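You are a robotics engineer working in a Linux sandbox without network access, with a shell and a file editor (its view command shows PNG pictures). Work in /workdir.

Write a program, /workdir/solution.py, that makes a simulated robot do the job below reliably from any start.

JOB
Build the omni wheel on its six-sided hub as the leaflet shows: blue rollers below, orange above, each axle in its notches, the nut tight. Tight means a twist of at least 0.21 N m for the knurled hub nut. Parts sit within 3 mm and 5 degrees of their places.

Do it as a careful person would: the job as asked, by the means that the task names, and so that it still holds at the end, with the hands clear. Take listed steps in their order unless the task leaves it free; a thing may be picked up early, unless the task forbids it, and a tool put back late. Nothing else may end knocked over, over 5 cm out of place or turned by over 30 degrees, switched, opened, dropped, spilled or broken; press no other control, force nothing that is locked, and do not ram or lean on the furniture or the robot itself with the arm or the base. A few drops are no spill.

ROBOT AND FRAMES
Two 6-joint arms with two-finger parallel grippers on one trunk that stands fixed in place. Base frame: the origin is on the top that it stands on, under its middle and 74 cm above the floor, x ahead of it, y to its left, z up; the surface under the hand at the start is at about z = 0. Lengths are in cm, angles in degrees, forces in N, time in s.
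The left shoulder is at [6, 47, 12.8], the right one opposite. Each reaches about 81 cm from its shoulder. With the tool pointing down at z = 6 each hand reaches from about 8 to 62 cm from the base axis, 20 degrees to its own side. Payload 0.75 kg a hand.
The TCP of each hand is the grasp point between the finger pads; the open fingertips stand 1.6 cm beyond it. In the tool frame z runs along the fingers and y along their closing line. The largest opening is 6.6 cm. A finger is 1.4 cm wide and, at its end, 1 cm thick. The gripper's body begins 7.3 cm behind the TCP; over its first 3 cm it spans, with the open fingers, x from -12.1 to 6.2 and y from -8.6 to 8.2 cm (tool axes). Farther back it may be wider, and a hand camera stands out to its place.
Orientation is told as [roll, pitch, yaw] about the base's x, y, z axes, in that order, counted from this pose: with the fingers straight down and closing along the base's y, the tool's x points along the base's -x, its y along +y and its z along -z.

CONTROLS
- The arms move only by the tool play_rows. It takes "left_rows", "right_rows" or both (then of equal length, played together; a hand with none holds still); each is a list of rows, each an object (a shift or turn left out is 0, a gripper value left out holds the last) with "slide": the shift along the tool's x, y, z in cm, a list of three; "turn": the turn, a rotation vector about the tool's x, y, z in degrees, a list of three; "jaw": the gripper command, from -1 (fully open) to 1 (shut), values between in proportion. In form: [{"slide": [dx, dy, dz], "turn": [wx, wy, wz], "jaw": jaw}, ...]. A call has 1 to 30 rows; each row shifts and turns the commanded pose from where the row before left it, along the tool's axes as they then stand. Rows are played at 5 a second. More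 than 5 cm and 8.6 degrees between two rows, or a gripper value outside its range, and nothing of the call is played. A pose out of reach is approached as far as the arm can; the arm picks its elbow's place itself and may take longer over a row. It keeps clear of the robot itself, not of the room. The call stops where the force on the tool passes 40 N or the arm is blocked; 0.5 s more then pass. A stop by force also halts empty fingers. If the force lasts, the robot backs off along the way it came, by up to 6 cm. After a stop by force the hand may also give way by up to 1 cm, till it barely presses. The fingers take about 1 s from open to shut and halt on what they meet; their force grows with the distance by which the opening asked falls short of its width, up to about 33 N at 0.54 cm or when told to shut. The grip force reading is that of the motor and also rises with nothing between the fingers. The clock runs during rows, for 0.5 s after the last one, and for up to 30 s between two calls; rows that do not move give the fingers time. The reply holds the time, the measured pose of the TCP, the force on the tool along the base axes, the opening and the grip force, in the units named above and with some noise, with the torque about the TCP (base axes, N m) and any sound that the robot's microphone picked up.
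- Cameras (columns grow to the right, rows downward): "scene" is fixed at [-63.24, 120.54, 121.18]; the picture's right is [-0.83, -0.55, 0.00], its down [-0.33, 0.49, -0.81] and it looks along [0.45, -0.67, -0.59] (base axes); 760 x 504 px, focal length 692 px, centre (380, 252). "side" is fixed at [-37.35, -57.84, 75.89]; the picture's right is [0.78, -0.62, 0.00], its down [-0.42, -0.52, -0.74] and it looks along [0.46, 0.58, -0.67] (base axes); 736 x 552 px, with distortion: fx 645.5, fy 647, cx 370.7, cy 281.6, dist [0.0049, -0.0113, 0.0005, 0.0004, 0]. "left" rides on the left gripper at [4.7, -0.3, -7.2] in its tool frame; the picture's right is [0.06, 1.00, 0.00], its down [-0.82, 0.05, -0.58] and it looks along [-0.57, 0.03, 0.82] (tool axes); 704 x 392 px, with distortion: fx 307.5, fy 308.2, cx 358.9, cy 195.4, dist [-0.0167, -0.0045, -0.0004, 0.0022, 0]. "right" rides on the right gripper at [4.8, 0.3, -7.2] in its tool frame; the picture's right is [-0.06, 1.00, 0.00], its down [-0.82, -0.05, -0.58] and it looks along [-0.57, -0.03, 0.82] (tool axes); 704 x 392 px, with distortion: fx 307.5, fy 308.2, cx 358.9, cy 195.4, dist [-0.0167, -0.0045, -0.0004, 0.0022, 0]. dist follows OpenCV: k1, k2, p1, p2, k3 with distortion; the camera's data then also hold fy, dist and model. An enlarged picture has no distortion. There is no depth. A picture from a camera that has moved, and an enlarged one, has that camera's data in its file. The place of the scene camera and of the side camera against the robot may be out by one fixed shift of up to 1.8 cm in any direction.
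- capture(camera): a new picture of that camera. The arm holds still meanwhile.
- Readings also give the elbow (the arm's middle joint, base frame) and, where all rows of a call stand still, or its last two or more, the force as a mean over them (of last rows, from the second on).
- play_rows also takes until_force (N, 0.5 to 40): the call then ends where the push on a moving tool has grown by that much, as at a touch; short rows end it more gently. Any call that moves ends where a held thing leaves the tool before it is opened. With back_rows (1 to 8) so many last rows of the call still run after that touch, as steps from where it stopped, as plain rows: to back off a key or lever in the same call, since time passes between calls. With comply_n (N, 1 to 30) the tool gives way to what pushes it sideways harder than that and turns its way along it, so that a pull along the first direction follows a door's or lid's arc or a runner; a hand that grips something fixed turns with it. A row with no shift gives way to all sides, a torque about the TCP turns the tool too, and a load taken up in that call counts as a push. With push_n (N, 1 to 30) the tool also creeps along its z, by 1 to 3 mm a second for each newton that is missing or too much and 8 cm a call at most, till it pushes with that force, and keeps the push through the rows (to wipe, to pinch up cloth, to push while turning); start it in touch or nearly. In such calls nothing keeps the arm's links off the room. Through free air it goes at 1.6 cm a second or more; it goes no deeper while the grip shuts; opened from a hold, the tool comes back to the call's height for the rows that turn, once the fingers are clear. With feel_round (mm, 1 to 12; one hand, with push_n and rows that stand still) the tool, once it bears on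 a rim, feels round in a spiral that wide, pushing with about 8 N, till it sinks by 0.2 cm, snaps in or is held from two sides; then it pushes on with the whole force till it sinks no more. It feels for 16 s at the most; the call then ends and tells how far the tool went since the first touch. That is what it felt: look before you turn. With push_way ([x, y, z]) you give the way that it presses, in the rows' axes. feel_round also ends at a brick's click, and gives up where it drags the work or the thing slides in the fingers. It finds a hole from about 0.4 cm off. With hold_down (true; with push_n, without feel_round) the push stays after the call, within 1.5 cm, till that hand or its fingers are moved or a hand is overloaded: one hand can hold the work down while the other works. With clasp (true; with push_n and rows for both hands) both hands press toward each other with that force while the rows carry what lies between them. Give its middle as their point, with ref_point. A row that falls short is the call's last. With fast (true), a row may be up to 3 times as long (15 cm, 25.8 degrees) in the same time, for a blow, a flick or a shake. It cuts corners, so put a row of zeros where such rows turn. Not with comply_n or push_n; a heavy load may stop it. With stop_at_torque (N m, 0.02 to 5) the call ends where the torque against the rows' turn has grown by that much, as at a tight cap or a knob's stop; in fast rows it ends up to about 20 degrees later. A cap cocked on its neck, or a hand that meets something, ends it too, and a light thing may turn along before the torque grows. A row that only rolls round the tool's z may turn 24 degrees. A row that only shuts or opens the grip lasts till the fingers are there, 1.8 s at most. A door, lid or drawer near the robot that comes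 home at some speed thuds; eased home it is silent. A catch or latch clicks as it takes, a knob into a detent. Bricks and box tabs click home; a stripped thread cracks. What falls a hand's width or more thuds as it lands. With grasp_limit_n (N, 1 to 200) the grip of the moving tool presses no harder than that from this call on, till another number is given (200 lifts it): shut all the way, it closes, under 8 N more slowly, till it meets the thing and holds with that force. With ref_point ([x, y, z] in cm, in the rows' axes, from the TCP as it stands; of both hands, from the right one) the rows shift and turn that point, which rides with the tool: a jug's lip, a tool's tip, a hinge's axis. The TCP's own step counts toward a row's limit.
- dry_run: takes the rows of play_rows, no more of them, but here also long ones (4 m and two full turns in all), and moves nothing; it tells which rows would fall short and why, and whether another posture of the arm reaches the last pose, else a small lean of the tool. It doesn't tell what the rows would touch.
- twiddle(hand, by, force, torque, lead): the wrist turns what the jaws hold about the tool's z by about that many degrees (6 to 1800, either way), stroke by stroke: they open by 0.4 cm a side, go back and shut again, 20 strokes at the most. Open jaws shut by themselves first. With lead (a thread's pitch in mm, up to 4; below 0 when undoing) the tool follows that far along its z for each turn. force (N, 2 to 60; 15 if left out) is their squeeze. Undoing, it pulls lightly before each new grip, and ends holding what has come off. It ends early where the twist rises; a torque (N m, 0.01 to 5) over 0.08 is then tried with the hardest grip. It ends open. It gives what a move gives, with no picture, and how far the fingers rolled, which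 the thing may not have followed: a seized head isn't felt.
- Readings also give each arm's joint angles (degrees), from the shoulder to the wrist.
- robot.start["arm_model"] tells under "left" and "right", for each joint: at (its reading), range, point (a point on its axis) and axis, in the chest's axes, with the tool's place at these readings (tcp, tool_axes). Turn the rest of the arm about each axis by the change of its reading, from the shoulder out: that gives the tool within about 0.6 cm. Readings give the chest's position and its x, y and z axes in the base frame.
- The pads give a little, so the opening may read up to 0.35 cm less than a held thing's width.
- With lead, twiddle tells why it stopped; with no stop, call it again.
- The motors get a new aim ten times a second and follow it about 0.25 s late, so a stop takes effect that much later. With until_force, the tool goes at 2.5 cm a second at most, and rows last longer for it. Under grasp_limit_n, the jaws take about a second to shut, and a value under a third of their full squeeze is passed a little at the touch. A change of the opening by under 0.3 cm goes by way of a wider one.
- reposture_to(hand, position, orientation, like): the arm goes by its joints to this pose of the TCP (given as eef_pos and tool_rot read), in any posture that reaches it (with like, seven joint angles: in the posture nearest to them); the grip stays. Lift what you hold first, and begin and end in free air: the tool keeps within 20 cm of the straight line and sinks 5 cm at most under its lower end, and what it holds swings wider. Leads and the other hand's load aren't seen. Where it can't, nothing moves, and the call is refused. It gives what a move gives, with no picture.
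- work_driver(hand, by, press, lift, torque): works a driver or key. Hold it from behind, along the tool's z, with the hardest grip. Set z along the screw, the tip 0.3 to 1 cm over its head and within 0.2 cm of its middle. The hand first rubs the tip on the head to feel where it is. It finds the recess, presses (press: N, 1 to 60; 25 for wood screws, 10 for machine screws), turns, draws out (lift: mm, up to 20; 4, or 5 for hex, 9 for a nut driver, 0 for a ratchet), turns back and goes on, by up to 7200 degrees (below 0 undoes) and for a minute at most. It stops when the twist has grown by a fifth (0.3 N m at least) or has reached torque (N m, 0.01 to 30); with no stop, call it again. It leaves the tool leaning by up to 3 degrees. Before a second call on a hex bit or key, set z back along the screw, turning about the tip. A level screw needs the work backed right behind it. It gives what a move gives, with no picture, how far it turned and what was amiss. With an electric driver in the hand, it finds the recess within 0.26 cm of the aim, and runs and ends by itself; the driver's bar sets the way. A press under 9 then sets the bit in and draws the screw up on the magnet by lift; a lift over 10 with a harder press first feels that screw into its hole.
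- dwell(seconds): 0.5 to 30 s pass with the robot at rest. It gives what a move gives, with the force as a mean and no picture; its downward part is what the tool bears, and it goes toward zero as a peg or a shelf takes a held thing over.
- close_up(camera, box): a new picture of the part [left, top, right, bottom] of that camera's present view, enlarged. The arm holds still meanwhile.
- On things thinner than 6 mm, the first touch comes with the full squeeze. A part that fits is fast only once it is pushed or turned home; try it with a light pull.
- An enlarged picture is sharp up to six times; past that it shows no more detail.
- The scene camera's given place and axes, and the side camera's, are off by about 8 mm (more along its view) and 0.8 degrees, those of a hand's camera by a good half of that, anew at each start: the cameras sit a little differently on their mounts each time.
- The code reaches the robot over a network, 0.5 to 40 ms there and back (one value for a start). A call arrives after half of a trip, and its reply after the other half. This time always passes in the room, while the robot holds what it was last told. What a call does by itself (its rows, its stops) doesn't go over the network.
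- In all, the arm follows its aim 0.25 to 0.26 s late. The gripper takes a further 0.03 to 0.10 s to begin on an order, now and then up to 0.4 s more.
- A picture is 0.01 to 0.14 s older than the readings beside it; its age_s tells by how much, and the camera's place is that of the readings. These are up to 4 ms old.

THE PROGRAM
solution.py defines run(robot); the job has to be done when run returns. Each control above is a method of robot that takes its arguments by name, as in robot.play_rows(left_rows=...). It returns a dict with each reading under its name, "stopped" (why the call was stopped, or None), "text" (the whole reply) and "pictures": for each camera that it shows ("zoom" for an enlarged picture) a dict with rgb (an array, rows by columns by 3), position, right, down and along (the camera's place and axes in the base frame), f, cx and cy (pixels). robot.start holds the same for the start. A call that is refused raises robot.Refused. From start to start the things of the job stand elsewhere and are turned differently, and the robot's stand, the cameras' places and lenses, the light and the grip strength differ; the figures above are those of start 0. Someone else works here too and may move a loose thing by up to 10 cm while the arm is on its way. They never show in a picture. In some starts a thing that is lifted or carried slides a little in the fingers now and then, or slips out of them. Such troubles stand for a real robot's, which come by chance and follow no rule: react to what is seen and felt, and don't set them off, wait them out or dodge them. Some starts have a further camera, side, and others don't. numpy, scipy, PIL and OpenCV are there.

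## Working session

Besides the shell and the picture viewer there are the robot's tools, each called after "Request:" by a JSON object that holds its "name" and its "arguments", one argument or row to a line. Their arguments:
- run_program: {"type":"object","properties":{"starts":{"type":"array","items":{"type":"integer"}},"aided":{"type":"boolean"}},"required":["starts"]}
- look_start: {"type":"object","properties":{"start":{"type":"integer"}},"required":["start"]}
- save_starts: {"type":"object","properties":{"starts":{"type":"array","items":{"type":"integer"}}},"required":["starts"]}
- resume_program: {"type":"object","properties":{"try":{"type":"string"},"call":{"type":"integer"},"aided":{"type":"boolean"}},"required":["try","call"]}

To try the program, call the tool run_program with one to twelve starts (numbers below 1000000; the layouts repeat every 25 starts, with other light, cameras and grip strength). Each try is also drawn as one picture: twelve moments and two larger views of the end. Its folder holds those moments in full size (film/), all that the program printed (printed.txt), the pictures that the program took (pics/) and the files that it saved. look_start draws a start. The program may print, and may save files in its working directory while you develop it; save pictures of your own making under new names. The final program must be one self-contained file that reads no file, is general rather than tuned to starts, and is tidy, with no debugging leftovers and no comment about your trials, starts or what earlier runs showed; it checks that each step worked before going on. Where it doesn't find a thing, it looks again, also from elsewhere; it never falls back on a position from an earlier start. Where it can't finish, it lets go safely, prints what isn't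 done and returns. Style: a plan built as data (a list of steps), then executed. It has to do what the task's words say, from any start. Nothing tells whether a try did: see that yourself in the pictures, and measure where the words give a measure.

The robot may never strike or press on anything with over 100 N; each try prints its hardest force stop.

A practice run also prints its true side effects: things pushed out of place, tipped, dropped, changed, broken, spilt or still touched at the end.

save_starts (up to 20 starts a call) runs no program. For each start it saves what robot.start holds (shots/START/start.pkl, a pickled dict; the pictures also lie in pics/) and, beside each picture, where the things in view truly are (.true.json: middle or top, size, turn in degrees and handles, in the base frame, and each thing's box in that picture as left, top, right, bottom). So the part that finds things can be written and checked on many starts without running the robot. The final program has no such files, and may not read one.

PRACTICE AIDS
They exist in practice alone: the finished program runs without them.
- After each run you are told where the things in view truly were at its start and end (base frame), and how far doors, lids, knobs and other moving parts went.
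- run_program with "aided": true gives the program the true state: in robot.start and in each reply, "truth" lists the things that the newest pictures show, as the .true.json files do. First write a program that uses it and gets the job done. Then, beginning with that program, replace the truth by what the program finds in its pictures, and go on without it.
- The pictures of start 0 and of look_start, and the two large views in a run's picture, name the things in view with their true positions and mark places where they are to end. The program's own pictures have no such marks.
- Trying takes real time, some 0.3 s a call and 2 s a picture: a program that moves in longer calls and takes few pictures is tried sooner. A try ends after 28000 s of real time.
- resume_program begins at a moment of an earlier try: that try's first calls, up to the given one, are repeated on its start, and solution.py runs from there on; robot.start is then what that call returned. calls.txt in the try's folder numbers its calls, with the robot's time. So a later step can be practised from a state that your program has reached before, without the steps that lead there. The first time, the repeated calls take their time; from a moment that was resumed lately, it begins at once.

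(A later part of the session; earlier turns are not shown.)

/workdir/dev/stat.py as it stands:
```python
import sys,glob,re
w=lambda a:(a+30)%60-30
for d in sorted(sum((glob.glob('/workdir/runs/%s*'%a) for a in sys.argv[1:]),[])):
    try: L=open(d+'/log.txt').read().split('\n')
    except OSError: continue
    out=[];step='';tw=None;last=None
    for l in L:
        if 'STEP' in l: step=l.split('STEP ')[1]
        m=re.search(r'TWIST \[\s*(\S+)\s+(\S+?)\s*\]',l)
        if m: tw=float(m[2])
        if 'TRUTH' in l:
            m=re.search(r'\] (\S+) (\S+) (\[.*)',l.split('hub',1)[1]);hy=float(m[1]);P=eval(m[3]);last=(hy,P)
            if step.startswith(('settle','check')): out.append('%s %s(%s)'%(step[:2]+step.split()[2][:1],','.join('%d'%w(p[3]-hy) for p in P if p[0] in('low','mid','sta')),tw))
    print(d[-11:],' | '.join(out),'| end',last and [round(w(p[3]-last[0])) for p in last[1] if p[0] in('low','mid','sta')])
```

Request:
{"name": "run_program", "arguments": {
  "starts": [0,4,5,13,24,2,7,12,14,18],
  "aided": true
}}

```text
start 0: the program ran to its end; ended at 691 s after 882 calls; force stops 0; side effects: none; picture: runs/032_start0/film.png
truly, at the start (base frame, cm): six-sided hub middle [18.5, -5.9, 3.5], turned -114.0 degrees; lower carrier middle [14.5, 13.9, 1.2], turned -93.0 degrees; middle carrier middle [15.0, -21.1, 1.6], turned -93.0 degrees; star cover middle [14.5, -33.7, 0.8], turned -93.0 degrees; blue roller middle [1.6, 27.5, 1.5], turned -93.0 degrees; blue roller middle [1.2, 20.5, 1.5], turned -93.0 degrees; blue roller middle [0.8, 13.5, 1.5], turned -93.0 degrees; blue roller middle [6.4, 27.2, 1.5], turned -93.0 degrees; blue roller middle [6.0, 20.2, 1.5], turned -93.0 degrees; blue roller middle [5.6, 13.2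, 1.5], turned -93.0 degrees; orange roller middle [1.5, -19.8, 1.5], turned -93.0 degrees; orange roller middle [1.2, -26.8, 1.5], turned -93.0 degrees; orange roller middle [0.8, -33.8, 1.5], turned -93.0 degrees; orange roller middle [6.3, -20.0, 1.5], turned -93.0 degrees; orange roller middle [6.0, -27.0, 1.5], turned -93.0 degrees; orange roller middle [5.6, -34.0, 1.5], turned -93.0 degrees
truly, at the end (base frame, cm): six-sided hub middle [15.5, -2.3, 3.5], turned -116.0 degrees; lower carrier middle [15.5, -2.3, 1.6], turned -116.0 degrees; middle carrier middle [15.5, -2.3, 3.6], turned -116.0 degrees; star cover middle [14.4, -33.7, 0.8], turned -93.0 degrees; blue roller middle [19.5, -2.0, 2.0], turned -86.0 degrees; blue roller middle [13.9, -5.8, 2.0], turned -26.0 degrees; blue roller middle [11.6, -2.6, 2.0], turned -86.0 degrees; blue roller middle [17.8, -5.6, 2.0], turned -147.0 degrees; blue roller middle [17.3, 1.3, 2.0], turned -26.0 degrees; blue roller middle [13.2, 1.0, 2.0], turned -146.0 degrees; orange roller middle [1.5, -19.8, 1.5], turned -93.0 degrees; orange roller middle [12.3, -4.6, 4.4], turned -56.0 degrees; orange roller middle [0.8, -33.9, 1.5], turned -92.0 degrees; orange roller middle [19.1, -4.1, 4.4], turned -116.0 degrees; orange roller middle [11.9, -0.7, 4.4], turned -116.0 degrees; orange roller middle [15.8, -6.4, 4.4], turned -176.0 degrees
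lay in orange roller 5: the fingers do not get round the orange roller
lay in orange roller 5: the fingers do not get round the orange roller
lay in orange roller 5: the fingers do not get round the orange roller
lay in orange roller 5: the orange roller is nowhere to be seen
lay in orange roller 5: the fingers do not get round the orange roller
lay in orange roller 5: the fingers do not get round the orange roller
lay in orange roller 5: the fingers do not get round the orange roller
lay in orange roller 5: the orange roller is nowhere to be seen
Not done: lay in orange roller 5; lay in orange roller 6; check the orange rollers; put on the star cover; settle the star cover; start the nut; run the nut down; tighten the nut.

start 4: the program ran to its end; ended at 1636 s after 1077 calls; force stops 1, the hardest at 40 N; side effects: none; picture: runs/032_start4/film.png
truly, at the start (base frame, cm): six-sided hub middle [12.7, 2.8, 3.5], turned -85.0 degrees; lower carrier middle [16.1, 21.7, 1.2], turned -87.0 degrees; middle carrier middle [17.3, -14.5, 1.6], turned -78.0 degrees; star cover middle [20.0, -26.8, 0.8], turned -78.0 degrees; blue roller middle [1.9, 33.8, 1.5], turned -87.0 degrees; blue roller middle [2.2, 26.8, 1.5], turned -87.0 degrees; blue roller middle [2.6, 19.8, 1.5], turned -87.0 degrees; blue roller middle [6.7, 34.0, 1.5], turned -87.0 degrees; blue roller middle [7.0, 27.0, 1.5], turned -87.0 degrees; blue roller middle [7.4, 20.0, 1.5], turned -87.0 degrees; orange roller middle [3.9, -16.7, 1.5], turned -78.0 degrees; orange roller middle [5.4, -23.5, 1.5], turned -78.0 degrees; orange roller middle [6.9, -30.3, 1.5], turned -78.0 degrees; orange roller middle [8.6, -15.6, 1.5], turned -78.0 degrees; orange roller middle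 [10.1, -22.5, 1.5], turned -78.0 degrees; orange roller middle [11.5, -29.3, 1.5], turned -78.0 degrees
truly, at the end (base frame, cm): six-sided hub middle [9.4, 26.5, 3.5], turned 80.0 degrees; lower carrier middle [9.4, 26.5, 1.6], turned 80.0 degrees; middle carrier middle [9.4, 26.5, 3.6], turned 80.0 degrees; star cover middle [9.4, 26.5, 5.3], turned 80.0 degrees; blue roller middle [6.3, 29.1, 2.0], turned 50.0 degrees; blue roller middle [10.1, 30.5, 2.0], turned -10.0 degrees; blue roller middle [13.1, 27.9, 2.0], turned 109.0 degrees; blue roller middle [12.5, 24.0, 2.0], turned 50.0 degrees; blue roller middle [8.7, 22.6, 2.0], turned -10.0 degrees; blue roller middle [5.6, 25.1, 2.0], turned 109.0 degrees; orange roller middle [13.3, 25.8, 4.4], turned 80.0 degrees; orange roller middle [5.4, 27.2, 4.4], turned 81.0 degrees; orange roller middle [10.7, 22.7, 4.4], turned 20.0 degrees; orange roller middle [8.0, 30.2, 4.4], turned 21.0 degrees; orange roller middle [11.9, 29.6, 4.4], turned 140.0 degrees; orange roller middle [6.8, 23.3, 4.4], turned 140.0 degrees
lay in blue roller 5: the wheel is no longer where it was
tighten the nut: the nut does not take the twist
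tighten the nut: the nut does not take the twist
tighten the nut: the nut does not take the twist
tighten the nut: a pose is out of reach
tighten the nut: the nut does not take the twist
tighten the nut: the nut does not take the twist
The wheel is built and its nut is tight.

start 5: the program ran to its end; ended at 817 s after 637 calls; force stops 0; side effects: none; picture: runs/032_start5/film.png
truly, at the start (base frame, cm): six-sided hub middle [12.9, 0.9, 3.5], turned -100.0 degrees; lower carrier middle [19.4, 20.4, 1.2], turned -87.0 degrees; middle carrier middle [18.0, -17.8, 1.6], turned -96.0 degrees; star cover middle [16.6, -30.4, 0.8], turned -96.0 degrees; blue roller middle [5.2, 32.5, 1.5], turned -87.0 degrees; blue roller middle [5.6, 25.5, 1.5], turned -87.0 degrees; blue roller middle [5.9, 18.5, 1.5], turned -87.0 degrees; blue roller middle [10.0, 32.8, 1.5], turned -87.0 degrees; blue roller middle [10.4, 25.8, 1.5], turned -87.0 degrees; blue roller middle [10.7, 18.8, 1.5], turned -87.0 degrees; orange roller middle [4.5, -15.7, 1.5], turned -96.0 degrees; orange roller middle [3.8, -22.7, 1.5], turned -96.0 degrees; orange roller middle [3.0, -29.6, 1.5], turned -96.0 degrees; orange roller middle [9.3, -16.2, 1.5], turned -96.0 degrees; orange roller middle [8.6, -23.2, 1.5], turned -96.0 degrees; orange roller middle [7.8, -30.1, 1.5], turned -96.0 degrees
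truly, at the end (base frame, cm): six-sided hub middle [17.6, 1.1, 3.5], turned -110.0 degrees; lower carrier middle [17.5, 1.2, 1.6], turned -50.0 degrees; middle carrier middle [17.6, 1.1, 3.6], turned -110.0 degrees; star cover middle [17.6, 1.1, 5.3], turned -110.0 degrees; blue roller middle [20.1, -1.9, 2.0], turned -140.0 degrees; blue roller middle [16.2, -2.5, 2.0], turned -20.0 degrees; blue roller middle [18.9, 4.9, 2.0], turned -21.0 degrees; blue roller middle [14.9, 4.2, 2.0], turned -140.0 degrees; blue roller middle [13.6, 0.5, 2.0], turned -80.0 degrees; blue roller middle [21.5, 1.8, 2.0], turned -80.0 degrees; orange roller middle [21.3, -0.3, 4.4], turned -110.0 degrees; orange roller middle [16.9, 5.0, 4.4], turned -171.0 degrees; orange roller middle [20.7, 3.6, 4.4], turned -50.0 degrees; orange roller middle [13.9, 2.5, 4.4], turned -111.0 degrees; orange roller middle [14.5, -1.3, 4.4], turned -50.0 degrees; orange roller middle [18.2, -2.8, 4.4], turned -170.0 degrees
The wheel is built and its nut is tight.

start 13: the program ran to its end; ended at 1691 s after 1124 calls; force stops 0; side effects: rig chart was pushed out of place; picture: runs/032_start13/film.png
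truly, at the start (base frame, cm): six-sided hub middle [17.7, -1.1, 3.5], turned -99.0 degrees; lower carrier middle [17.4, 16.7, 1.2], turned -100.0 degrees; middle carrier middle [14.8, -20.1, 1.6], turned -90.0 degrees; star cover middle [14.9, -32.7, 0.8], turned -90.0 degrees; blue roller middle [6.2, 31.7, 1.5], turned -100.0 degrees; blue roller middle [5.0, 24.8, 1.5], turned -100.0 degrees; blue roller middle [3.8, 17.9, 1.5], turned -100.0 degrees; blue roller middle [10.9, 30.8, 1.5], turned -100.0 degrees; blue roller middle [9.7, 23.9, 1.5], turned -100.0 degrees; blue roller middle [8.5, 17.0, 1.5], turned -100.0 degrees; orange roller middle [1.2, -19.5, 1.5], turned -90.0 degrees; orange roller middle [1.2, -26.5, 1.5], turned -90.0 degrees; orange roller middle [1.3, -33.5, 1.5], turned -90.0 degrees; orange roller middle [6.0, -19.4, 1.5], turned -90.0 degrees; orange roller middle [6.0, -26.4, 1.5], turned -90.0 degrees; orange roller middle [6.1, -33.4, 1.5], turned -90.0 degrees
truly, at the end (base frame, cm): six-sided hub middle [11.3, 27.1, 3.5], turned 47.0 degrees; lower carrier middle [11.2, 27.0, 1.6], turned 47.0 degrees; middle carrier middle [11.3, 27.1, 3.6], turned 47.0 degrees; star cover middle [11.3, 27.1, 5.3], turned 46.0 degrees; blue roller middle [15.1, 26.2, 2.0], turned 77.0 degrees; blue roller middle [13.9, 30.0, 2.0], turned 137.0 degrees; blue roller middle [7.3, 27.9, 2.0], turned 77.0 degrees; blue roller middle [8.5, 24.2, 2.0], turned 137.0 degrees; blue roller middle [12.5, 23.3, 2.0], turned 17.0 degrees; blue roller middle [10.1, 30.9, 2.0], turned 17.0 degrees; orange roller middle [10.4, 23.2, 4.4], turned -13.0 degrees; orange roller middle [7.4, 26.0, 4.4], turned 107.0 degrees; orange roller middle [12.2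, 31.0, 4.4], turned -13.0 degrees; orange roller middle [8.4, 29.8, 4.4], turned 47.0 degrees; orange roller middle [14.2, 24.4, 4.4], turned 47.0 degrees; orange roller middle [15.1, 28.2, 4.4], turned 107.0 degrees
tighten the nut: the nut does not take the twist
tighten the nut: the nut does not take the twist
tighten the nut: the nut does not take the twist
tighten the nut: a pose is out of reach
tighten the nut: the nut does not take the twist
tighten the nut: the nut does not take the twist
tighten the nut: the nut does not take the twist
tighten the nut: the wheel is no longer where it was
Not done: tighten the nut.

start 24: the program ran to its end; ended at 712 s after 639 calls; force stops 0; side effects: none; picture: runs/032_start24/film.png
truly, at the start (base frame, cm): six-sided hub middle [19.6, 2.1, 3.5], turned -100.0 degrees; lower carrier middle [15.7, 18.0, 1.2], turned -103.0 degrees; middle carrier middle [19.8, -13.3, 1.6], turned -94.0 degrees; star cover middle [18.9, -25.9, 0.8], turned -94.0 degrees; blue roller middle [5.3, 33.5, 1.5], turned -103.0 degrees; blue roller middle [3.8, 26.7, 1.5], turned -103.0 degrees; blue roller middle [2.2, 19.9, 1.5], turned -103.0 degrees; blue roller middle [10.0, 32.5, 1.5], turned -103.0 degrees; blue roller middle [8.5, 25.6, 1.5], turned -103.0 degrees; blue roller middle [6.9, 18.8, 1.5], turned -103.0 degrees; orange roller middle [6.3, -11.7, 1.5], turned -94.0 degrees; orange roller middle [5.8, -18.7, 1.5], turned -94.0 degrees; orange roller middle [5.3, -25.7, 1.5], turned -94.0 degrees; orange roller middle [11.0, -12.1, 1.5], turned -94.0 degrees; orange roller middle [10.6, -19.0, 1.5], turned -94.0 degrees; orange roller middle [10.1, -26.0, 1.5], turned -94.0 degrees
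truly, at the end (base frame, cm): six-sided hub middle [14.7, 0.4, 3.5], turned -102.0 degrees; lower carrier middle [14.7, 0.4, 1.6], turned -102.0 degrees; middle carrier middle [19.8, -13.3, 1.6], turned -94.0 degrees; star cover middle [18.9, -25.9, 0.8], turned -94.0 degrees; blue roller middle [18.5, 1.6, 2.0], turned -72.0 degrees; blue roller middle [3.7, 26.7, 1.5], turned -103.0 degrees; blue roller middle [2.2, 19.9, 1.5], turned -103.0 degrees; blue roller middle [10.0, 33.0, 1.5], turned -102.0 degrees; blue roller middle [17.7, -2.2, 2.0], turned -131.0 degrees; blue roller middle [11.7, 3.0, 2.0], turned -132.0 degrees; orange roller middle [6.3, -11.7, 1.5], turned -94.0 degrees; orange roller middle [5.8, -18.7, 1.5], turned -94.0 degrees; orange roller middle [5.3, -25.7, 1.5], turned -94.0 degrees; orange roller middle [11.0, -12.1, 1.5], turned -94.0 degrees; orange roller middle [10.6, -19.0, 1.5], turned -94.0 degrees; orange roller middle [10.1, -26.0, 1.5], turned -94.0 degrees
lay in blue roller 4: the blue roller does not go into its notches
lay in blue roller 4: the blue roller does not go into its notches
lay in blue roller 4: the blue roller does not go into its notches
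lay in blue roller 4: the blue roller cannot be reached
lay in blue roller 4: the blue roller does not go into its notches
lay in blue roller 4: the blue roller does not go into its notches
lay in blue roller 4: the blue roller does not go into its notches
lay in blue roller 4: the blue roller cannot be reached
Not done: lay in blue roller 4; lay in blue roller 5; lay in blue roller 6; check the blue rollers; put on the middle carrier; settle the middle carrier; lay in orange roller 1; lay in orange roller 2; lay in orange roller 3; lay in orange roller 4; lay in orange roller 5; lay in orange roller 6; check the orange rollers; put on the star cover; settle the star cover; start the nut; run the nut down; tighten the nut.

start 2: the program ran to its end; ended at 916 s after 705 calls; force stops 0; side effects: none; picture: runs/032_start2/film.png
truly, at the start (base frame, cm): six-sided hub middle [14.5, 0.6, 3.5], turned -97.0 degrees; lower carrier middle [20.2, 17.3, 1.2], turned -81.0 degrees; middle carrier middle [15.4, -16.8, 1.6], turned -76.0 degrees; star cover middle [18.5, -29.0, 0.8], turned -76.0 degrees; blue roller middle [4.7, 27.8, 1.5], turned -81.0 degrees; blue roller middle [5.8, 20.9, 1.5], turned -81.0 degrees; blue roller middle [6.9, 14.0, 1.5], turned -81.0 degrees; blue roller middle [9.4, 28.6, 1.5], turned -81.0 degrees; blue roller middle [10.6, 21.7, 1.5], turned -81.0 degrees; blue roller middle [11.7, 14.8, 1.5], turned -81.0 degrees; orange roller middle [2.0, -19.5, 1.5], turned -76.0 degrees; orange roller middle [3.8, -26.3, 1.5], turned -76.0 degrees; orange roller middle [5.5, -33.0, 1.5], turned -76.0 degrees; orange roller middle [6.7, -18.3, 1.5], turned -76.0 degrees; orange roller middle [8.4, -25.1, 1.5],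 turned -76.0 degrees; orange roller middle [10.2, -31.8, 1.5], turned -76.0 degrees
truly, at the end (base frame, cm): six-sided hub middle [18.2, -1.1, 3.5], turned -147.0 degrees; lower carrier middle [18.2, -1.1, 1.6], turned -85.0 degrees; middle carrier middle [18.1, -1.1, 3.6], turned -146.0 degrees; star cover middle [18.2, -1.2, 5.3], turned -147.0 degrees; blue roller middle [21.5, 1.1, 2.0], turned -55.0 degrees; blue roller middle [14.9, -3.4, 2.0], turned -55.0 degrees; blue roller middle [14.6, 0.6, 2.0], turned -115.0 degrees; blue roller middle [18.5, -5.1, 2.0], turned -175.0 degrees; blue roller middle [17.9, 2.9, 2.0], turned -175.0 degrees; blue roller middle [21.8, -2.8, 2.0], turned -115.0 degrees; orange roller middle [19.9, 2.5, 4.4], turned 154.0 degrees; orange roller middle [22.2, -0.9, 4.4], turned -86.0 degrees; orange roller middle [15.9, 2.2, 4.4], turned -146.0 degrees; orange roller middle [14.2, -1.4, 4.4], turned -86.0 degrees; orange roller middle [16.4, -4.7, 4.4], turned 154.0 degrees; orange roller middle [20.3, -4.4, 4.4], turned -146.0 degrees
The wheel is built and its nut is tight.

start 7: the program ran to its end; ended at 889 s after 731 calls; force stops 0; side effects: none; picture: runs/032_start7/film.png
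truly, at the start (base frame, cm): six-sided hub middle [20.3, 0.8, 3.5], turned -113.0 degrees; lower carrier middle [15.5, 16.8, 1.2], turned -105.0 degrees; middle carrier middle [18.2, -16.3, 1.6], turned -96.0 degrees; star cover middle [16.8, -28.8, 0.8], turned -96.0 degrees; blue roller middle [5.6, 32.7, 1.5], turned -105.0 degrees; blue roller middle [3.9, 25.9, 1.5], turned -105.0 degrees; blue roller middle [2.1, 19.1, 1.5], turned -105.0 degrees; blue roller middle [10.3, 31.5, 1.5], turned -105.0 degrees; blue roller middle [8.5, 24.7, 1.5], turned -105.0 degrees; blue roller middle [6.7, 17.9, 1.5], turned -105.0 degrees; orange roller middle [4.7, -14.1, 1.5], turned -96.0 degrees; orange roller middle [3.9, -21.0, 1.5], turned -96.0 degrees; orange roller middle [3.2, -28.0, 1.5], turned -96.0 degrees; orange roller middle [9.5, -14.6, 1.5], turned -96.0 degrees; orange roller middle [8.7, -21.6, 1.5], turned -96.0 degrees; orange roller middle [7.9, -28.5, 1.5], turned -96.0 degrees
truly, at the end (base frame, cm): six-sided hub middle [17.6, -1.4, 3.5], turned -126.0 degrees; lower carrier middle [17.6, -1.4, 1.6], turned -127.0 degrees; middle carrier middle [17.6, -1.4, 3.6], turned -126.0 degrees; star cover middle [17.6, -1.4, 5.3], turned -126.0 degrees; blue roller middle [19.9, 1.8, 2.0], turned -37.0 degrees; blue roller middle [15.2, -4.7, 2.0], turned -37.0 degrees; blue roller middle [19.2, -5.1, 2.0], turned -157.0 degrees; blue roller middle [13.6, -1.0, 2.0], turned -97.0 degrees; blue roller middle [16.0, 2.2, 2.0], turned -157.0 degrees; blue roller middle [21.5, -1.9, 2.0], turned -97.0 degrees; orange roller middle [20.9, -3.7, 4.4], turned -126.0 degrees; orange roller middle [18.0, 2.5, 4.4], turned 174.0 degrees; orange roller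 middle [14.0, -3.0, 4.4], turned -66.0 degrees; orange roller middle [17.3, -5.4, 4.4], turned 175.0 degrees; orange roller middle [14.3, 0.9, 4.4], turned -126.0 degrees; orange roller middle [21.3, 0.3, 4.4], turned -66.0 degrees
lay in blue roller 6: a pose is out of reach
The wheel is built and its nut is tight.

start 12: the program ran to its end; ended at 883 s after 675 calls; force stops 0; side effects: none; picture: runs/032_start12/film.png
truly, at the start (base frame, cm): six-sided hub middle [20.3, -2.2, 3.5], turned -79.0 degrees; lower carrier middle [20.4, 16.6, 1.2], turned -88.0 degrees; middle carrier middle [17.0, -16.2, 1.6], turned -81.0 degrees; star cover middle [19.0, -28.7, 0.8], turned -81.0 degrees; blue roller middle [6.4, 28.9, 1.5], turned -88.0 degrees; blue roller middle [6.6, 22.0, 1.5], turned -88.0 degrees; blue roller middle [6.9, 15.0, 1.5], turned -88.0 degrees; blue roller middle [11.2, 29.1, 1.5], turned -88.0 degrees; blue roller middle [11.4, 22.1, 1.5], turned -88.0 degrees; blue roller middle [11.7, 15.1, 1.5], turned -88.0 degrees; orange roller middle [3.5, -17.7, 1.5], turned -81.0 degrees; orange roller middle [4.6, -24.6, 1.5], turned -81.0 degrees; orange roller middle [5.7, -31.5, 1.5], turned -81.0 degrees; orange roller middle [8.2, -16.9, 1.5], turned -81.0 degrees; orange roller middle [9.3, -23.9, 1.5], turned -81.0 degrees; orange roller middle [10.5, -30.8, 1.5], turned -81.0 degrees
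truly, at the end (base frame, cm): six-sided hub middle [20.2, -2.2, 3.5], turned 134.0 degrees; lower carrier middle [20.2, -2.3, 1.6], turned 133.0 degrees; middle carrier middle [20.3, -2.2, 3.6], turned -107.0 degrees; star cover middle [20.3, -2.2, 5.3], turned -107.0 degrees; blue roller middle [19.1, -6.1, 2.0], turned 163.0 degrees; blue roller middle [23.0, -5.2, 2.0], turned 43.0 degrees; blue roller middle [21.4, 1.5, 2.0], turned 163.0 degrees; blue roller middle [17.5, 0.6, 2.0], turned -137.0 degrees; blue roller middle [16.4, -3.1, 2.0], turned 103.0 degrees; blue roller middle [24.1, -1.4, 2.0], turned 102.0 degrees; orange roller middle [16.5, -0.9, 4.4], turned -107.0 degrees; orange roller middle [19.4, 1.7, 4.4], turned -167.0 degrees; orange roller middle [23.2, 0.5, 4.4], turned -47.0 degrees; orange roller middle [24.1, -3.4, 4.4], turned -107.0 degrees; orange roller middle [21.2, -6.1, 4.4], turned -167.0 degrees; orange roller middle [17.3, -4.9, 4.4], turned -48.0 degrees
lay in blue roller 4: the wheel is no longer where it was
lay in blue roller 5: the blue roller is no longer where it was
lay in blue roller 5: the wheel is no longer where it was
The wheel is built and its nut is tight.

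start 14: the program ran to its end; ended at 899 s after 776 calls; force stops 0; side effects: none; picture: runs/032_start14/film.png
truly, at the start (base frame, cm): six-sided hub middle [18.1, -1.6, 3.5], turned -102.0 degrees; lower carrier middle [17.6, 17.1, 1.2], turned -99.0 degrees; middle carrier middle [16.7, -16.6, 1.6], turned -74.0 degrees; star cover middle [20.2, -28.7, 0.8], turned -74.0 degrees; blue roller middle [6.2, 31.9, 1.5], turned -99.0 degrees; blue roller middle [5.1, 25.0, 1.5], turned -99.0 degrees; blue roller middle [4.0, 18.1, 1.5], turned -99.0 degrees; blue roller middle [10.9, 31.2, 1.5], turned -99.0 degrees; blue roller middle [9.8, 24.2, 1.5], turned -99.0 degrees; blue roller middle [8.8, 17.3, 1.5], turned -99.0 degrees; orange roller middle [3.4, -19.7, 1.5], turned -74.0 degrees; orange roller middle [5.4, -26.4, 1.5], turned -74.0 degrees; orange roller middle [7.3, -33.1, 1.5], turned -74.0 degrees; orange roller middle [8.1, -18.3, 1.5], turned -74.0 degrees; orange roller middle [10.0, -25.1, 1.5], turned -74.0 degrees; orange roller middle [12.0, -31.8, 1.5], turned -74.0 degrees
truly, at the end (base frame, cm): six-sided hub middle [17.8, -2.4, 3.5], turned 91.0 degrees; lower carrier middle [17.8, -2.4, 1.6], turned 90.0 degrees; middle carrier middle [17.8, -2.4, 3.6], turned -149.0 degrees; star cover middle [17.8, -2.4, 5.3], turned -149.0 degrees; blue roller middle [17.9, 1.6, 2.0], turned 180.0 degrees; blue roller middle [17.8, -6.4, 2.0], turned -180.0 degrees; blue roller middle [21.3, -0.4, 2.0], turned 119.0 degrees; blue roller middle [14.3, -0.5, 2.0], turned 60.0 degrees; blue roller middle [21.2, -4.4, 2.0], turned 60.0 degrees; blue roller middle [14.3, -4.4, 2.0], turned 120.0 degrees; orange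 roller middle [19.7, 1.1, 4.4], turned 151.0 degrees; orange roller middle [21.8, -2.3, 4.4], turned -89.0 degrees; orange roller middle [15.9, -5.9, 4.4], turned 151.0 degrees; orange roller middle [15.8, 1.1, 4.4], turned -149.0 degrees; orange roller middle [19.8, -5.8, 4.4], turned -149.0 degrees; orange roller middle [13.8, -2.4, 4.4], turned -89.0 degrees
The wheel is built and its nut is tight.

start 18: the program ran to its end; ended at 905 s after 739 calls; force stops 0; side effects: none; picture: runs/032_start18/film.png
truly, at the start (base frame, cm): six-sided hub middle [15.5, -2.9, 3.5], turned -80.0 degrees; lower carrier middle [19.2, 17.0, 1.2], turned -77.0 degrees; middle carrier middle [18.8, -21.1, 1.6], turned -92.0 degrees; star cover middle [18.4, -33.7, 0.8], turned -92.0 degrees; blue roller middle [3.0, 26.4, 1.5], turned -77.0 degrees; blue roller middle [4.6, 19.6, 1.5], turned -77.0 degrees; blue roller middle [6.2, 12.7, 1.5], turned -77.0 degrees; blue roller middle [7.7, 27.5, 1.5], turned -77.0 degrees; blue roller middle [9.3, 20.7, 1.5], turned -77.0 degrees; blue roller middle [10.9, 13.8, 1.5], turned -77.0 degrees; orange roller middle [5.2, -20.0, 1.5], turned -92.0 degrees; orange roller middle [5.0, -27.0, 1.5], turned -92.0 degrees; orange roller middle [4.8, -34.0, 1.5], turned -92.0 degrees; orange roller middle [10.0, -20.1, 1.5], turned -92.0 degrees; orange roller middle [9.8, -27.1, 1.5], turned -92.0 degrees; orange roller middle [9.6, -34.1, 1.5], turned -92.0 degrees
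truly, at the end (base frame, cm): six-sided hub middle [18.0, -1.0, 3.5], turned 143.0 degrees; lower carrier middle [18.0, -1.0, 1.6], turned 143.0 degrees; middle carrier middle [18.0, -1.0, 3.6], turned -98.0 degrees; star cover middle [18.0, -1.0, 5.3], turned -98.0 degrees; blue roller middle [14.8, 1.4, 2.0], turned -128.0 degrees; blue roller middle [21.2, -3.5, 2.0], turned 53.0 degrees; blue roller middle [18.5, 2.9, 2.0], turned 173.0 degrees; blue roller middle [14.3, -2.5, 2.0], turned 113.0 degrees; blue roller middle [17.5, -4.9, 2.0], turned 173.0 degrees; blue roller middle [21.7, 0.5, 2.0], turned 114.0 degrees; orange roller middle [20.5, 2.2, 4.4], turned -38.0 degrees; orange roller middle [19.4, -4.7, 4.4], turned -158.0 degrees; orange roller middle [16.5, 2.7, 4.4], turned -158.0 degrees; orange roller middle [21.9, -1.5, 4.4], turned -98.0 degrees; orange roller middle [14.1, -0.3, 4.4], turned -98.0 degrees; orange roller middle [15.5, -4.1, 4.4], turned -38.0 degrees
lay in blue roller 2: the blue roller is no longer where it was
The wheel is built and its nut is tight.
```

```bash
cd /workdir; python dev/stat.py 032; grep -E "Trouble|NOTE|sound|!!" runs/032*/log.txt | cut -c10-230
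```

```text
/032_start0 sel 0(0.35) | chb -1(-0.01) | sem -1,-1(-0.53) | end [0, 0]
032_start12 sel 0(0.33) | chb 0(0.03) | sem 0,0(-0.03) | cho -1,-1(-1.58) | ses -1,-1,-1(0.0) | end [-1, -1, -1]
032_start13 sel 0(-0.36) | chb 0(0.81) | sem 0,0(1.25) | cho 0,0(0.51) | ses 0,0,-1(0.0) | end [0, 0, -1]
032_start14 sel 0(0.23) | chb -2(-1.57) | sem 1,1(0.42) | cho 0,0(-0.33) | ses 0,0,0(0.0) | end [-1, 0, 0]
032_start18 sel 0(0.21) | chb 3(2.74) | sem 1,0(-0.53) | cho -1,-3(-2.78) | ses 0,-1,-1(0.0) | end [0, -1, -1]
/032_start2 sel 0(-0.22) | chb 5(4.48) | sem 2,0(-0.13) | cho 2,0(-0.55) | ses 2,1,1(0.0) | end [2, 1, 0]
032_start24 sel 0(-0.29) | end [0]
/032_start4 sel 1(-0.64) | chb 4(4.1) | sem -1,0(0.48) | cho -1,0(-0.42) | ses 0,1,1(0.0) | end [0, 0, 0]
/032_start5 sel 0(-0.17) | chb 0(0.46) | sem 0,0(-0.06) | cho 0,0(-0.0) | ses 0,0,0(0.0) | end [0, 0, 0]
/032_start7 sel 0(1.1) | chb -6(-5.2) | sem -1,0(0.67) | cho 0,1(1.3) | ses -1,0,0(0.0) | end [-1, 0, 0]
start0/log.txt:[16 c60 t57] NOTE move wheel [19.95 -5.21] 8.0 -> [16.75 -1.5 ] 8.0
start0/log.txt:[18 c72 t73] NOTE moved [16.93 -1.58 -0.04] 7.7 {'blue roller': set(), 'orange roller': set()}
start0/log.txt:[98 c630 t473] !! play_rows s body; short by 0.6 cm and 0.0 degrees)
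start0/log.txt:[98 c636 t481] !! play_rows s body; short by 0.3 cm and 0.0 degrees)
start0/log.txt:[98 c640 t487] Trouble lay in orange roller 5 Trouble('the fingers do not get round the orange roller') | grasp:1329 < pick:1344 < put_roller:1615
start0/log.txt:[101 c666 t502] !! play_rows s body; short by 0.4 cm and 0.0 degrees)
start0/log.txt:[101 c676 t515] Trouble lay in orange roller 5 Trouble('the fingers do not get round the orange roller') | grasp:1329 < pick:1344 < put_roller:1615
start0/log.txt:[104 c702 t531] !! play_rows t's body; short by 0.3 cm and 0.0 degrees)
start0/log.txt:[104 c706 t536] !! play_rows s body; short by 0.4 cm and 0.0 degrees)
start0/log.txt:[104 c712 t544] Trouble lay in orange roller 5 Trouble('the fingers do not get round the orange roller') | grasp:1329 < pick:1344 < put_roller:1615
start0/log.txt:[112 c742 t571] Trouble lay in orange roller 5 Trouble('the orange roller is nowhere to be seen') | find:1241 < pick:1343 < put_roller:1615
start0/log.txt:[115 c777 t599] Trouble lay in orange roller 5 Trouble('the fingers do not get round the orange roller') | grasp:1329 < pick:1344 < put_roller:1615
start0/log.txt:[118 c813 t628] Trouble lay in orange roller 5 Trouble('the fingers do not get round the orange roller') | grasp:1329 < pick:1344 < put_roller:1615
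start0/log.txt:[121 c840 t646] !! play_rows t's body; short by 0.5 cm and 0.0 degrees)
start0/log.txt:[121 c850 t660] Trouble lay in orange roller 5 Trouble('the fingers do not get round the orange roller') | grasp:1329 < pick:1344 < put_roller:1615
start0/log.txt:[129 c880 t686] Trouble lay in orange roller 5 Trouble('the orange roller is nowhere to be seen') | find:1241 < pick:1343 < put_roller:1615
start12/log.txt:[51 c197 t223] Trouble lay in blue roller 4 Trouble('the wheel is no longer where it was') | lose_wheel:1252 < see_wheel:1270 < count_rollers:1578 < put_roller:1629
start12/log.txt:[57 c219 t245] Trouble lay in blue roller 5 Trouble('the blue roller is no longer where it was') | grasp:1327 < pick:1344 < put_roller:1615
start12/log.txt:[63 c247 t278] Trouble lay in blue roller 5 Trouble('the wheel is no longer where it was') | lose_wheel:1252 < see_wheel:1270 < count_rollers:1578 < put_roller:1629
start12/log.txt:[68 c265 t295] NOTE move wheel [19.5  -2.62] 39.4 -> [19.5  -2.62] -90.6
start12/log.txt:[71 c281 t318] NOTE moved [19.38 -2.52 -0.02] -90.7 {'blue roller': {0, 1, 2, 3, 5}, 'orange roller': set()}
start12/log.txt:[150 c670 t875] !! play_rows stopped in row 9 (left hand): the torque grew by the amount asked; the commanded pose is now the measured one
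start13/log.txt:[144 c790 t935] Trouble tighten the nut Trouble('the nut does not take the twist') | tighten_nut:1739
start13/log.txt:[151 c850 t1081] Trouble tighten the nut Trouble('the nut does not take the twist') | tighten_nut:1739
start13/log.txt:[158 c914 t1231] Trouble tighten the nut Trouble('the nut does not take the twist') | tighten_nut:1739
start13/log.txt:[159 c922 t1243] Trouble tighten the nut OutOfReach('a pose is out of reach') | solve:544 < joints_for:623 < route:639 < move:696 < see_nut:1695 < tighten_nut:1731
start13/log.txt:[166 c981 t1387] Trouble tighten the nut Trouble('the nut does not take the twist') | tighten_nut:1739
start13/log.txt:[173 c1043 t1527] Trouble tighten the nut Trouble('the nut does not take the twist') | tighten_nut:1739
start13/log.txt:[180 c1105 t1668] Trouble tighten the nut Trouble('the nut does not take the twist') | tighten_nut:1739
start13/log.txt:[180 c1110 t1675] Trouble tighten the nut Trouble('the wheel is no longer where it was') | lose_wheel:1252 < visit_wheel:1258 < tighten_nut:1729
start14/log.txt:[55 c220 t245] NOTE move wheel [17.51 -2.03] 16.2 -> [17.51 -2.03] -113.8
start14/log.txt:[58 c235 t266] NOTE moved [17.57 -2.09 -0.01] -113.1 {'blue roller': {0, 1, 2, 3, 5}, 'orange roller': set()}
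start14/log.txt:[151 c771 t891] !! play_rows stopped in row 5 (left hand): the torque grew by the amount asked; the commanded pose is now the measured one
start18/log.txt:[16 c60 t58] NOTE move wheel [14.22 -3.82] -21.7 -> [17.5 -1.5] -21.7
start18/log.txt:[18 c72 t73] NOTE moved [17.46 -1.56 -0.03] -21.5 {'blue roller': set(), 'orange roller': set()}
start18/log.txt:[36 c140 t152] Trouble lay in blue roller 2 Trouble('the blue roller is no longer where it was') | grasp:1327 < pick:1344 < put_roller:1615
start18/log.txt:[69 c278 t311] NOTE move wheel [17.28 -1.5 ] -19.7 -> [17.28 -1.5 ] -149.7
start18/log.txt:[72 c293 t333] NOTE moved [17.15 -1.6  -0.02] -149.3 {'blue roller': {0, 1, 2, 3, 4}, 'orange roller': set()}
start18/log.txt:[156 c734 t898] !! play_rows stopped in row 10 (left hand): the torque grew by the amount asked; the commanded pose is now the measured one
start2/log.txt:[16 c60 t58] NOTE move wheel [14.81  0.45] -38.4 -> [17.5   0.45] -38.4
start2/log.txt:[18 c72 t73] NOTE moved [17.37  0.29 -0.04] -38.4 {'blue roller': set(), 'orange roller': set()}
start2/log.txt:[144 c700 t909] !! play_rows stopped in row 9 (left hand): the torque grew by the amount asked; the commanded pose is now the measured one
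start24/log.txt:[16 c60 t58] NOTE move wheel [21.83  3.26] 21.7 -> [17.5  1.5] 21.7
start24/log.txt:[18 c72 t74] NOTE moved [17.45  1.34 -0.03] 21.6 {'blue roller': set(), 'orange roller': set()}
start24/log.txt:[57 c260 t270] Trouble lay in blue roller 4 Trouble('the blue roller does not go into its notches') | put_roller:1625
start24/log.txt:[68 c323 t342] Trouble lay in blue roller 4 Trouble('the blue roller does not go into its notches') | put_roller:1625
start24/log.txt:[80 c385 t408] Trouble lay in blue roller 4 Trouble('the blue roller does not go into its notches') | put_roller:1625
start24/log.txt:[82 c401 t435] Trouble lay in blue roller 4 OutOfReach('the blue roller cannot be reached') | grasp:1323 < pick:1344 < put_roller:1615
start24/log.txt:[97 c476 t515] Trouble lay in blue roller 4 Trouble('the blue roller does not go into its notches') | put_roller:1625
start24/log.txt:[108 c548 t599] Trouble lay in blue roller 4 Trouble('the blue roller does not go into its notches') | put_roller:1625
start24/log.txt:[119 c618 t677] Trouble lay in blue roller 4 Trouble('the blue roller does not go into its notches') | put_roller:1625
start24/log.txt:[121 c634 t703] Trouble lay in blue roller 4 OutOfReach('the blue roller cannot be reached') | grasp:1323 < pick:1344 < put_roller:1615
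start4/log.txt:[16 c60 t59] NOTE move wheel [13.25  3.  ] -25.4 -> [17.5  1.5] -25.4
start4/log.txt:[18 c72 t74] NOTE moved [17.69  1.63 -0.04] -25.3 {'blue roller': set(), 'orange roller': set()}
start4/log.txt:[57 c299 t258] Trouble lay in blue roller 5 Trouble('the wheel is no longer where it was') | lose_wheel:1252 < see_wheel:1270 < count_rollers:1578 < put_roller:1629
start4/log.txt:[160 c776 t956] Trouble tighten the nut Trouble('the nut does not take the twist') | tighten_nut:1739
start4/log.txt:[167 c838 t1102] Trouble tighten the nut Trouble('the nut does not take the twist') | tighten_nut:1739
start4/log.txt:[174 c899 t1237] !! play_rows stopped in row 26 (left hand): the force on the tool passed its limit at 40 N (the readings are from after the stop); the commanded pose is now the measured one
start4/log.txt:[175 c902 t1240] Trouble tighten the nut Trouble('the nut does not take the twist') | tighten_nut:1739
start4/log.txt:[176 c910 t1252] Trouble tighten the nut OutOfReach('a pose is out of reach') | solve:544 < joints_for:623 < route:639 < move:696 < see_nut:1695 < tighten_nut:1731
start4/log.txt:[183 c969 t1400] Trouble tighten the nut Trouble('the nut does not take the twist') | tighten_nut:1739
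start4/log.txt:[190 c1031 t1545] Trouble tighten the nut Trouble('the nut does not take the twist') | tighten_nut:1739
start4/log.txt:[195 c1072 t1630] !! play_rows stopped in row 3 (left hand): the torque grew by the amount asked; the commanded pose is now the measured one
start5/log.txt:[16 c60 t56] NOTE move wheel [12.26  0.84] 18.9 -> [17.5   0.84] 18.9
start5/log.txt:[18 c72 t72] NOTE moved [17.45  0.82 -0.03] 19.3 {'blue roller': set(), 'orange roller': set()}
start5/log.txt:[138 c632 t810] !! play_rows stopped in row 8 (left hand): the torque grew by the amount asked; the commanded pose is now the measured one
start7/log.txt:[20 c72 t69] NOTE move wheel [10.26 -1.66] 5.7 -> [17.5 -1.5] 5.7
start7/log.txt:[22 c86 t88] NOTE moved [17.57 -1.58 -0.02] 6.8 {'blue roller': set(), 'orange roller': set()}
start7/log.txt:[65 c303 t301] Trouble lay in blue roller 6 OutOfReach('a pose is out of reach') | solve:544 < joints_for:623 < route:639 < move:696 < lower_roller:1637 < <genexpr>:1624 < put_roller:1624
start7/log.txt:[153 c726 t882] !! play_rows stopped in row 18 (left hand): the torque grew by the amount asked; the commanded pose is now the measured one
```

```bash
cd /workdir; for s in 4 13; do echo == $s; awk '/STEP run the nut/{f=1} f' runs/032_start$s/log.txt | grep -E "NUT|STEP|TRUTH" | cut -c1-90 | sed -n '8,28p'; done; for s in 2 5 7 12 14 18; do echo == $s; grep -E "NUT|!!" runs/032_start$s/log.txt | cut -c1-62 | tail -6 | awk '{printf "%s %s %s %s | ", $5,$6,$8,$9}'; echo; done
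```

```text
== 4
[150 c690 t758] NUT left 0.240 wheel yaw 25.7 [0.87 1.   1.   1.   1.  ]
[151 c700 t777] NUT left 0.156 wheel yaw 24.9 [0.84 1.   1.   1.   1.  ]
[152 c710 t796] NUT left 0.077 wheel yaw 24.5 [0.85 1.   1.   1.   1.  ]
[153 c719 t812] NUT left 0.030 wheel yaw 23.3 [0.87 0.99 0.99 0.99 0.99]
[153 c719 t812] TRUTH hub [17.   1.   3.5] -98.0 0 [('low', 'r0.0', 1.6, -98.0, 0), ('mid'
[153 c719 t812] STEP tighten the nut left cpu 99
[155 c724 t820] NUT left 0.036 wheel yaw 23.2 [0.86 0.99 0.99 0.99 0.99]
[156 c733 t843] NUT left 0.014 wheel yaw 4.6 [0.83 0.83 1.   1.   1.   1.  ]
[157 c742 t866] NUT left 0.021 wheel yaw -10.4 [0.86 0.86 1.   1.   1.   1.  ]
[158 c751 t888] NUT left -0.006 wheel yaw -33.6 [0.83 0.84 1.   1.   1.   1.  ]
[159 c760 t912] NUT left 0.010 wheel yaw -51.2 [0.83 0.83 1.   1.   1.   1.  ]
[160 c769 t936] NUT left 0.008 wheel yaw -73.1 [0.86 0.86 1.   1.   1.   1.  ]
[160 c776 t956] TRUTH hub [14.5  5.8  3.5] 150.0 0 [('low', 'r0.0', 1.6, 150.0, 0), ('mid'
[160 c776 t956] STEP empty the hands  cpu 104
[160 c779 t960] TRUTH hub [14.5  5.8  3.5] 150.0 0 [('low', 'r0.0', 1.6, 150.0, 0), ('mid'
[160 c779 t960] STEP tighten the nut left cpu 104
[162 c784 t965] NUT left 0.021 wheel yaw -89.3 [0.86 1.   1.   1.   1.  ]
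[163 c795 t989] NUT left 0.007 wheel yaw -109.6 [0.81 0.81 1.   0.5  1.   1.  ]
[164 c804 t1012] NUT left 0.004 wheel yaw -131.6 [0.85 0.86 1.   1.   1.   1.  ]
[165 c813 t1034] NUT left 0.011 wheel yaw -147.9 [0.84 0.84 1.   0.47 0.51 1.  ]
[166 c822 t1058] NUT left 0.012 wheel yaw -169.8 [0.8  0.8  1.   1.   0.52 1.  ]
== 13
[134 c702 t734] NUT left 0.239 wheel yaw -39.9 [0.88 0.98 0.99 0.99 0.98]
[135 c712 t753] NUT left 0.159 wheel yaw -39.9 [0.89 0.99 0.99 0.99 0.99]
[136 c722 t773] NUT left 0.080 wheel yaw -40.0 [0.89 0.99 0.99 0.99 0.99]
[137 c731 t789] NUT left 0.047 wheel yaw -40.6 [0.88 0.99 0.99 0.99 0.99]
[137 c731 t789] TRUTH hub [17.7 -1.1  3.5] -102.0 0 [('low', 'r0.0', 1.6, -101.0, 0), ('mi
[137 c731 t789] STEP tighten the nut left cpu 88
[139 c736 t796] NUT left 0.004 wheel yaw -40.7 [0.89 0.99 0.99 0.99 0.99]
[140 c745 t819] NUT left 0.017 wheel yaw -57.3 [0.87 0.87 1.   1.   1.   1.  ]
[141 c756 t844] NUT left 0.020 wheel yaw -71.1 [0.87 0.87 1.   0.52 1.   1.  ]
[142 c765 t865] NUT left 0.016 wheel yaw -81.3 [0.83 0.83 1.   1.   1.   1.  ]
[143 c774 t889] NUT left 0.015 wheel yaw -100.7 [0.84 0.84 1.   0.56 1.   1.  ]
[144 c783 t913] NUT left 0.028 wheel yaw -119.9 [0.84 0.84 0.56 0.55 1.   1.  ]
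[144 c790 t935] TRUTH hub [15.9  3.7  3.5] 158.0 0 [('low', 'r0.1', 1.6, 158.0, 0), ('mid'
[144 c790 t935] STEP empty the hands  cpu 94
[144 c793 t939] TRUTH hub [15.9  3.7  3.5] 158.0 0 [('low', 'r0.0', 1.6, 158.0, 0), ('mid'
[144 c793 t939] STEP tighten the nut left cpu 94
[146 c798 t944] NUT left 0.035 wheel yaw -141.4 [0.89 0.99 0.99 0.99 0.99]
[147 c807 t966] NUT left 0.018 wheel yaw -158.3 [0.85 0.86 1.   1.   1.   1.  ]
[148 c816 t988] NUT left 0.021 wheel yaw -179.6 [0.84 0.85 0.58 0.58 1.   1.  ]
[149 c825 t1012] NUT left 0.044 wheel yaw 163.6 [0.88 0.88 0.55 0.99 0.99 0.99]
[150 c834 t1037] NUT left 0.021 wheel yaw 143.1 [0.85 0.85 1.   1.   1.   1.  ]
== 2
left 0.033 yaw -42.9 | left 0.014 yaw -43.0 | left 0.016 yaw -62.0 | left 0.025 yaw -85.5 | play_rows stopped row 9 | left 0.004 yaw -86.6 | 
== 5
left 0.174 yaw 10.9 | left 0.095 yaw 10.8 | left 0.037 yaw 10.5 | left 0.020 yaw 10.6 | play_rows stopped row 8 | left 0.032 yaw 9.6 | 
== 7
left 0.163 yaw -0.9 | left 0.084 yaw -2.6 | left 0.030 yaw -2.7 | left 0.023 yaw -2.7 | play_rows stopped row 18 | left 0.035 yaw -5.2 | 
== 12
left 0.065 yaw -95.9 | left 0.031 yaw -95.9 | left 0.031 yaw -95.8 | left 0.015 yaw -108.1 | play_rows stopped row 9 | left 0.019 yaw -108.5 | 
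== 14
left 0.064 yaw -118.6 | left 0.041 yaw -146.8 | left 0.062 yaw -146.8 | left 0.051 yaw -148.9 | play_rows stopped row 5 | left 0.053 yaw -149.5 | 
== 18
left 0.176 yaw -159.4 | left 0.093 yaw -159.3 | left 0.040 yaw -159.7 | left 0.043 yaw -159.7 | play_rows stopped row 10 | left 0.042 yaw -160.3 | 
```

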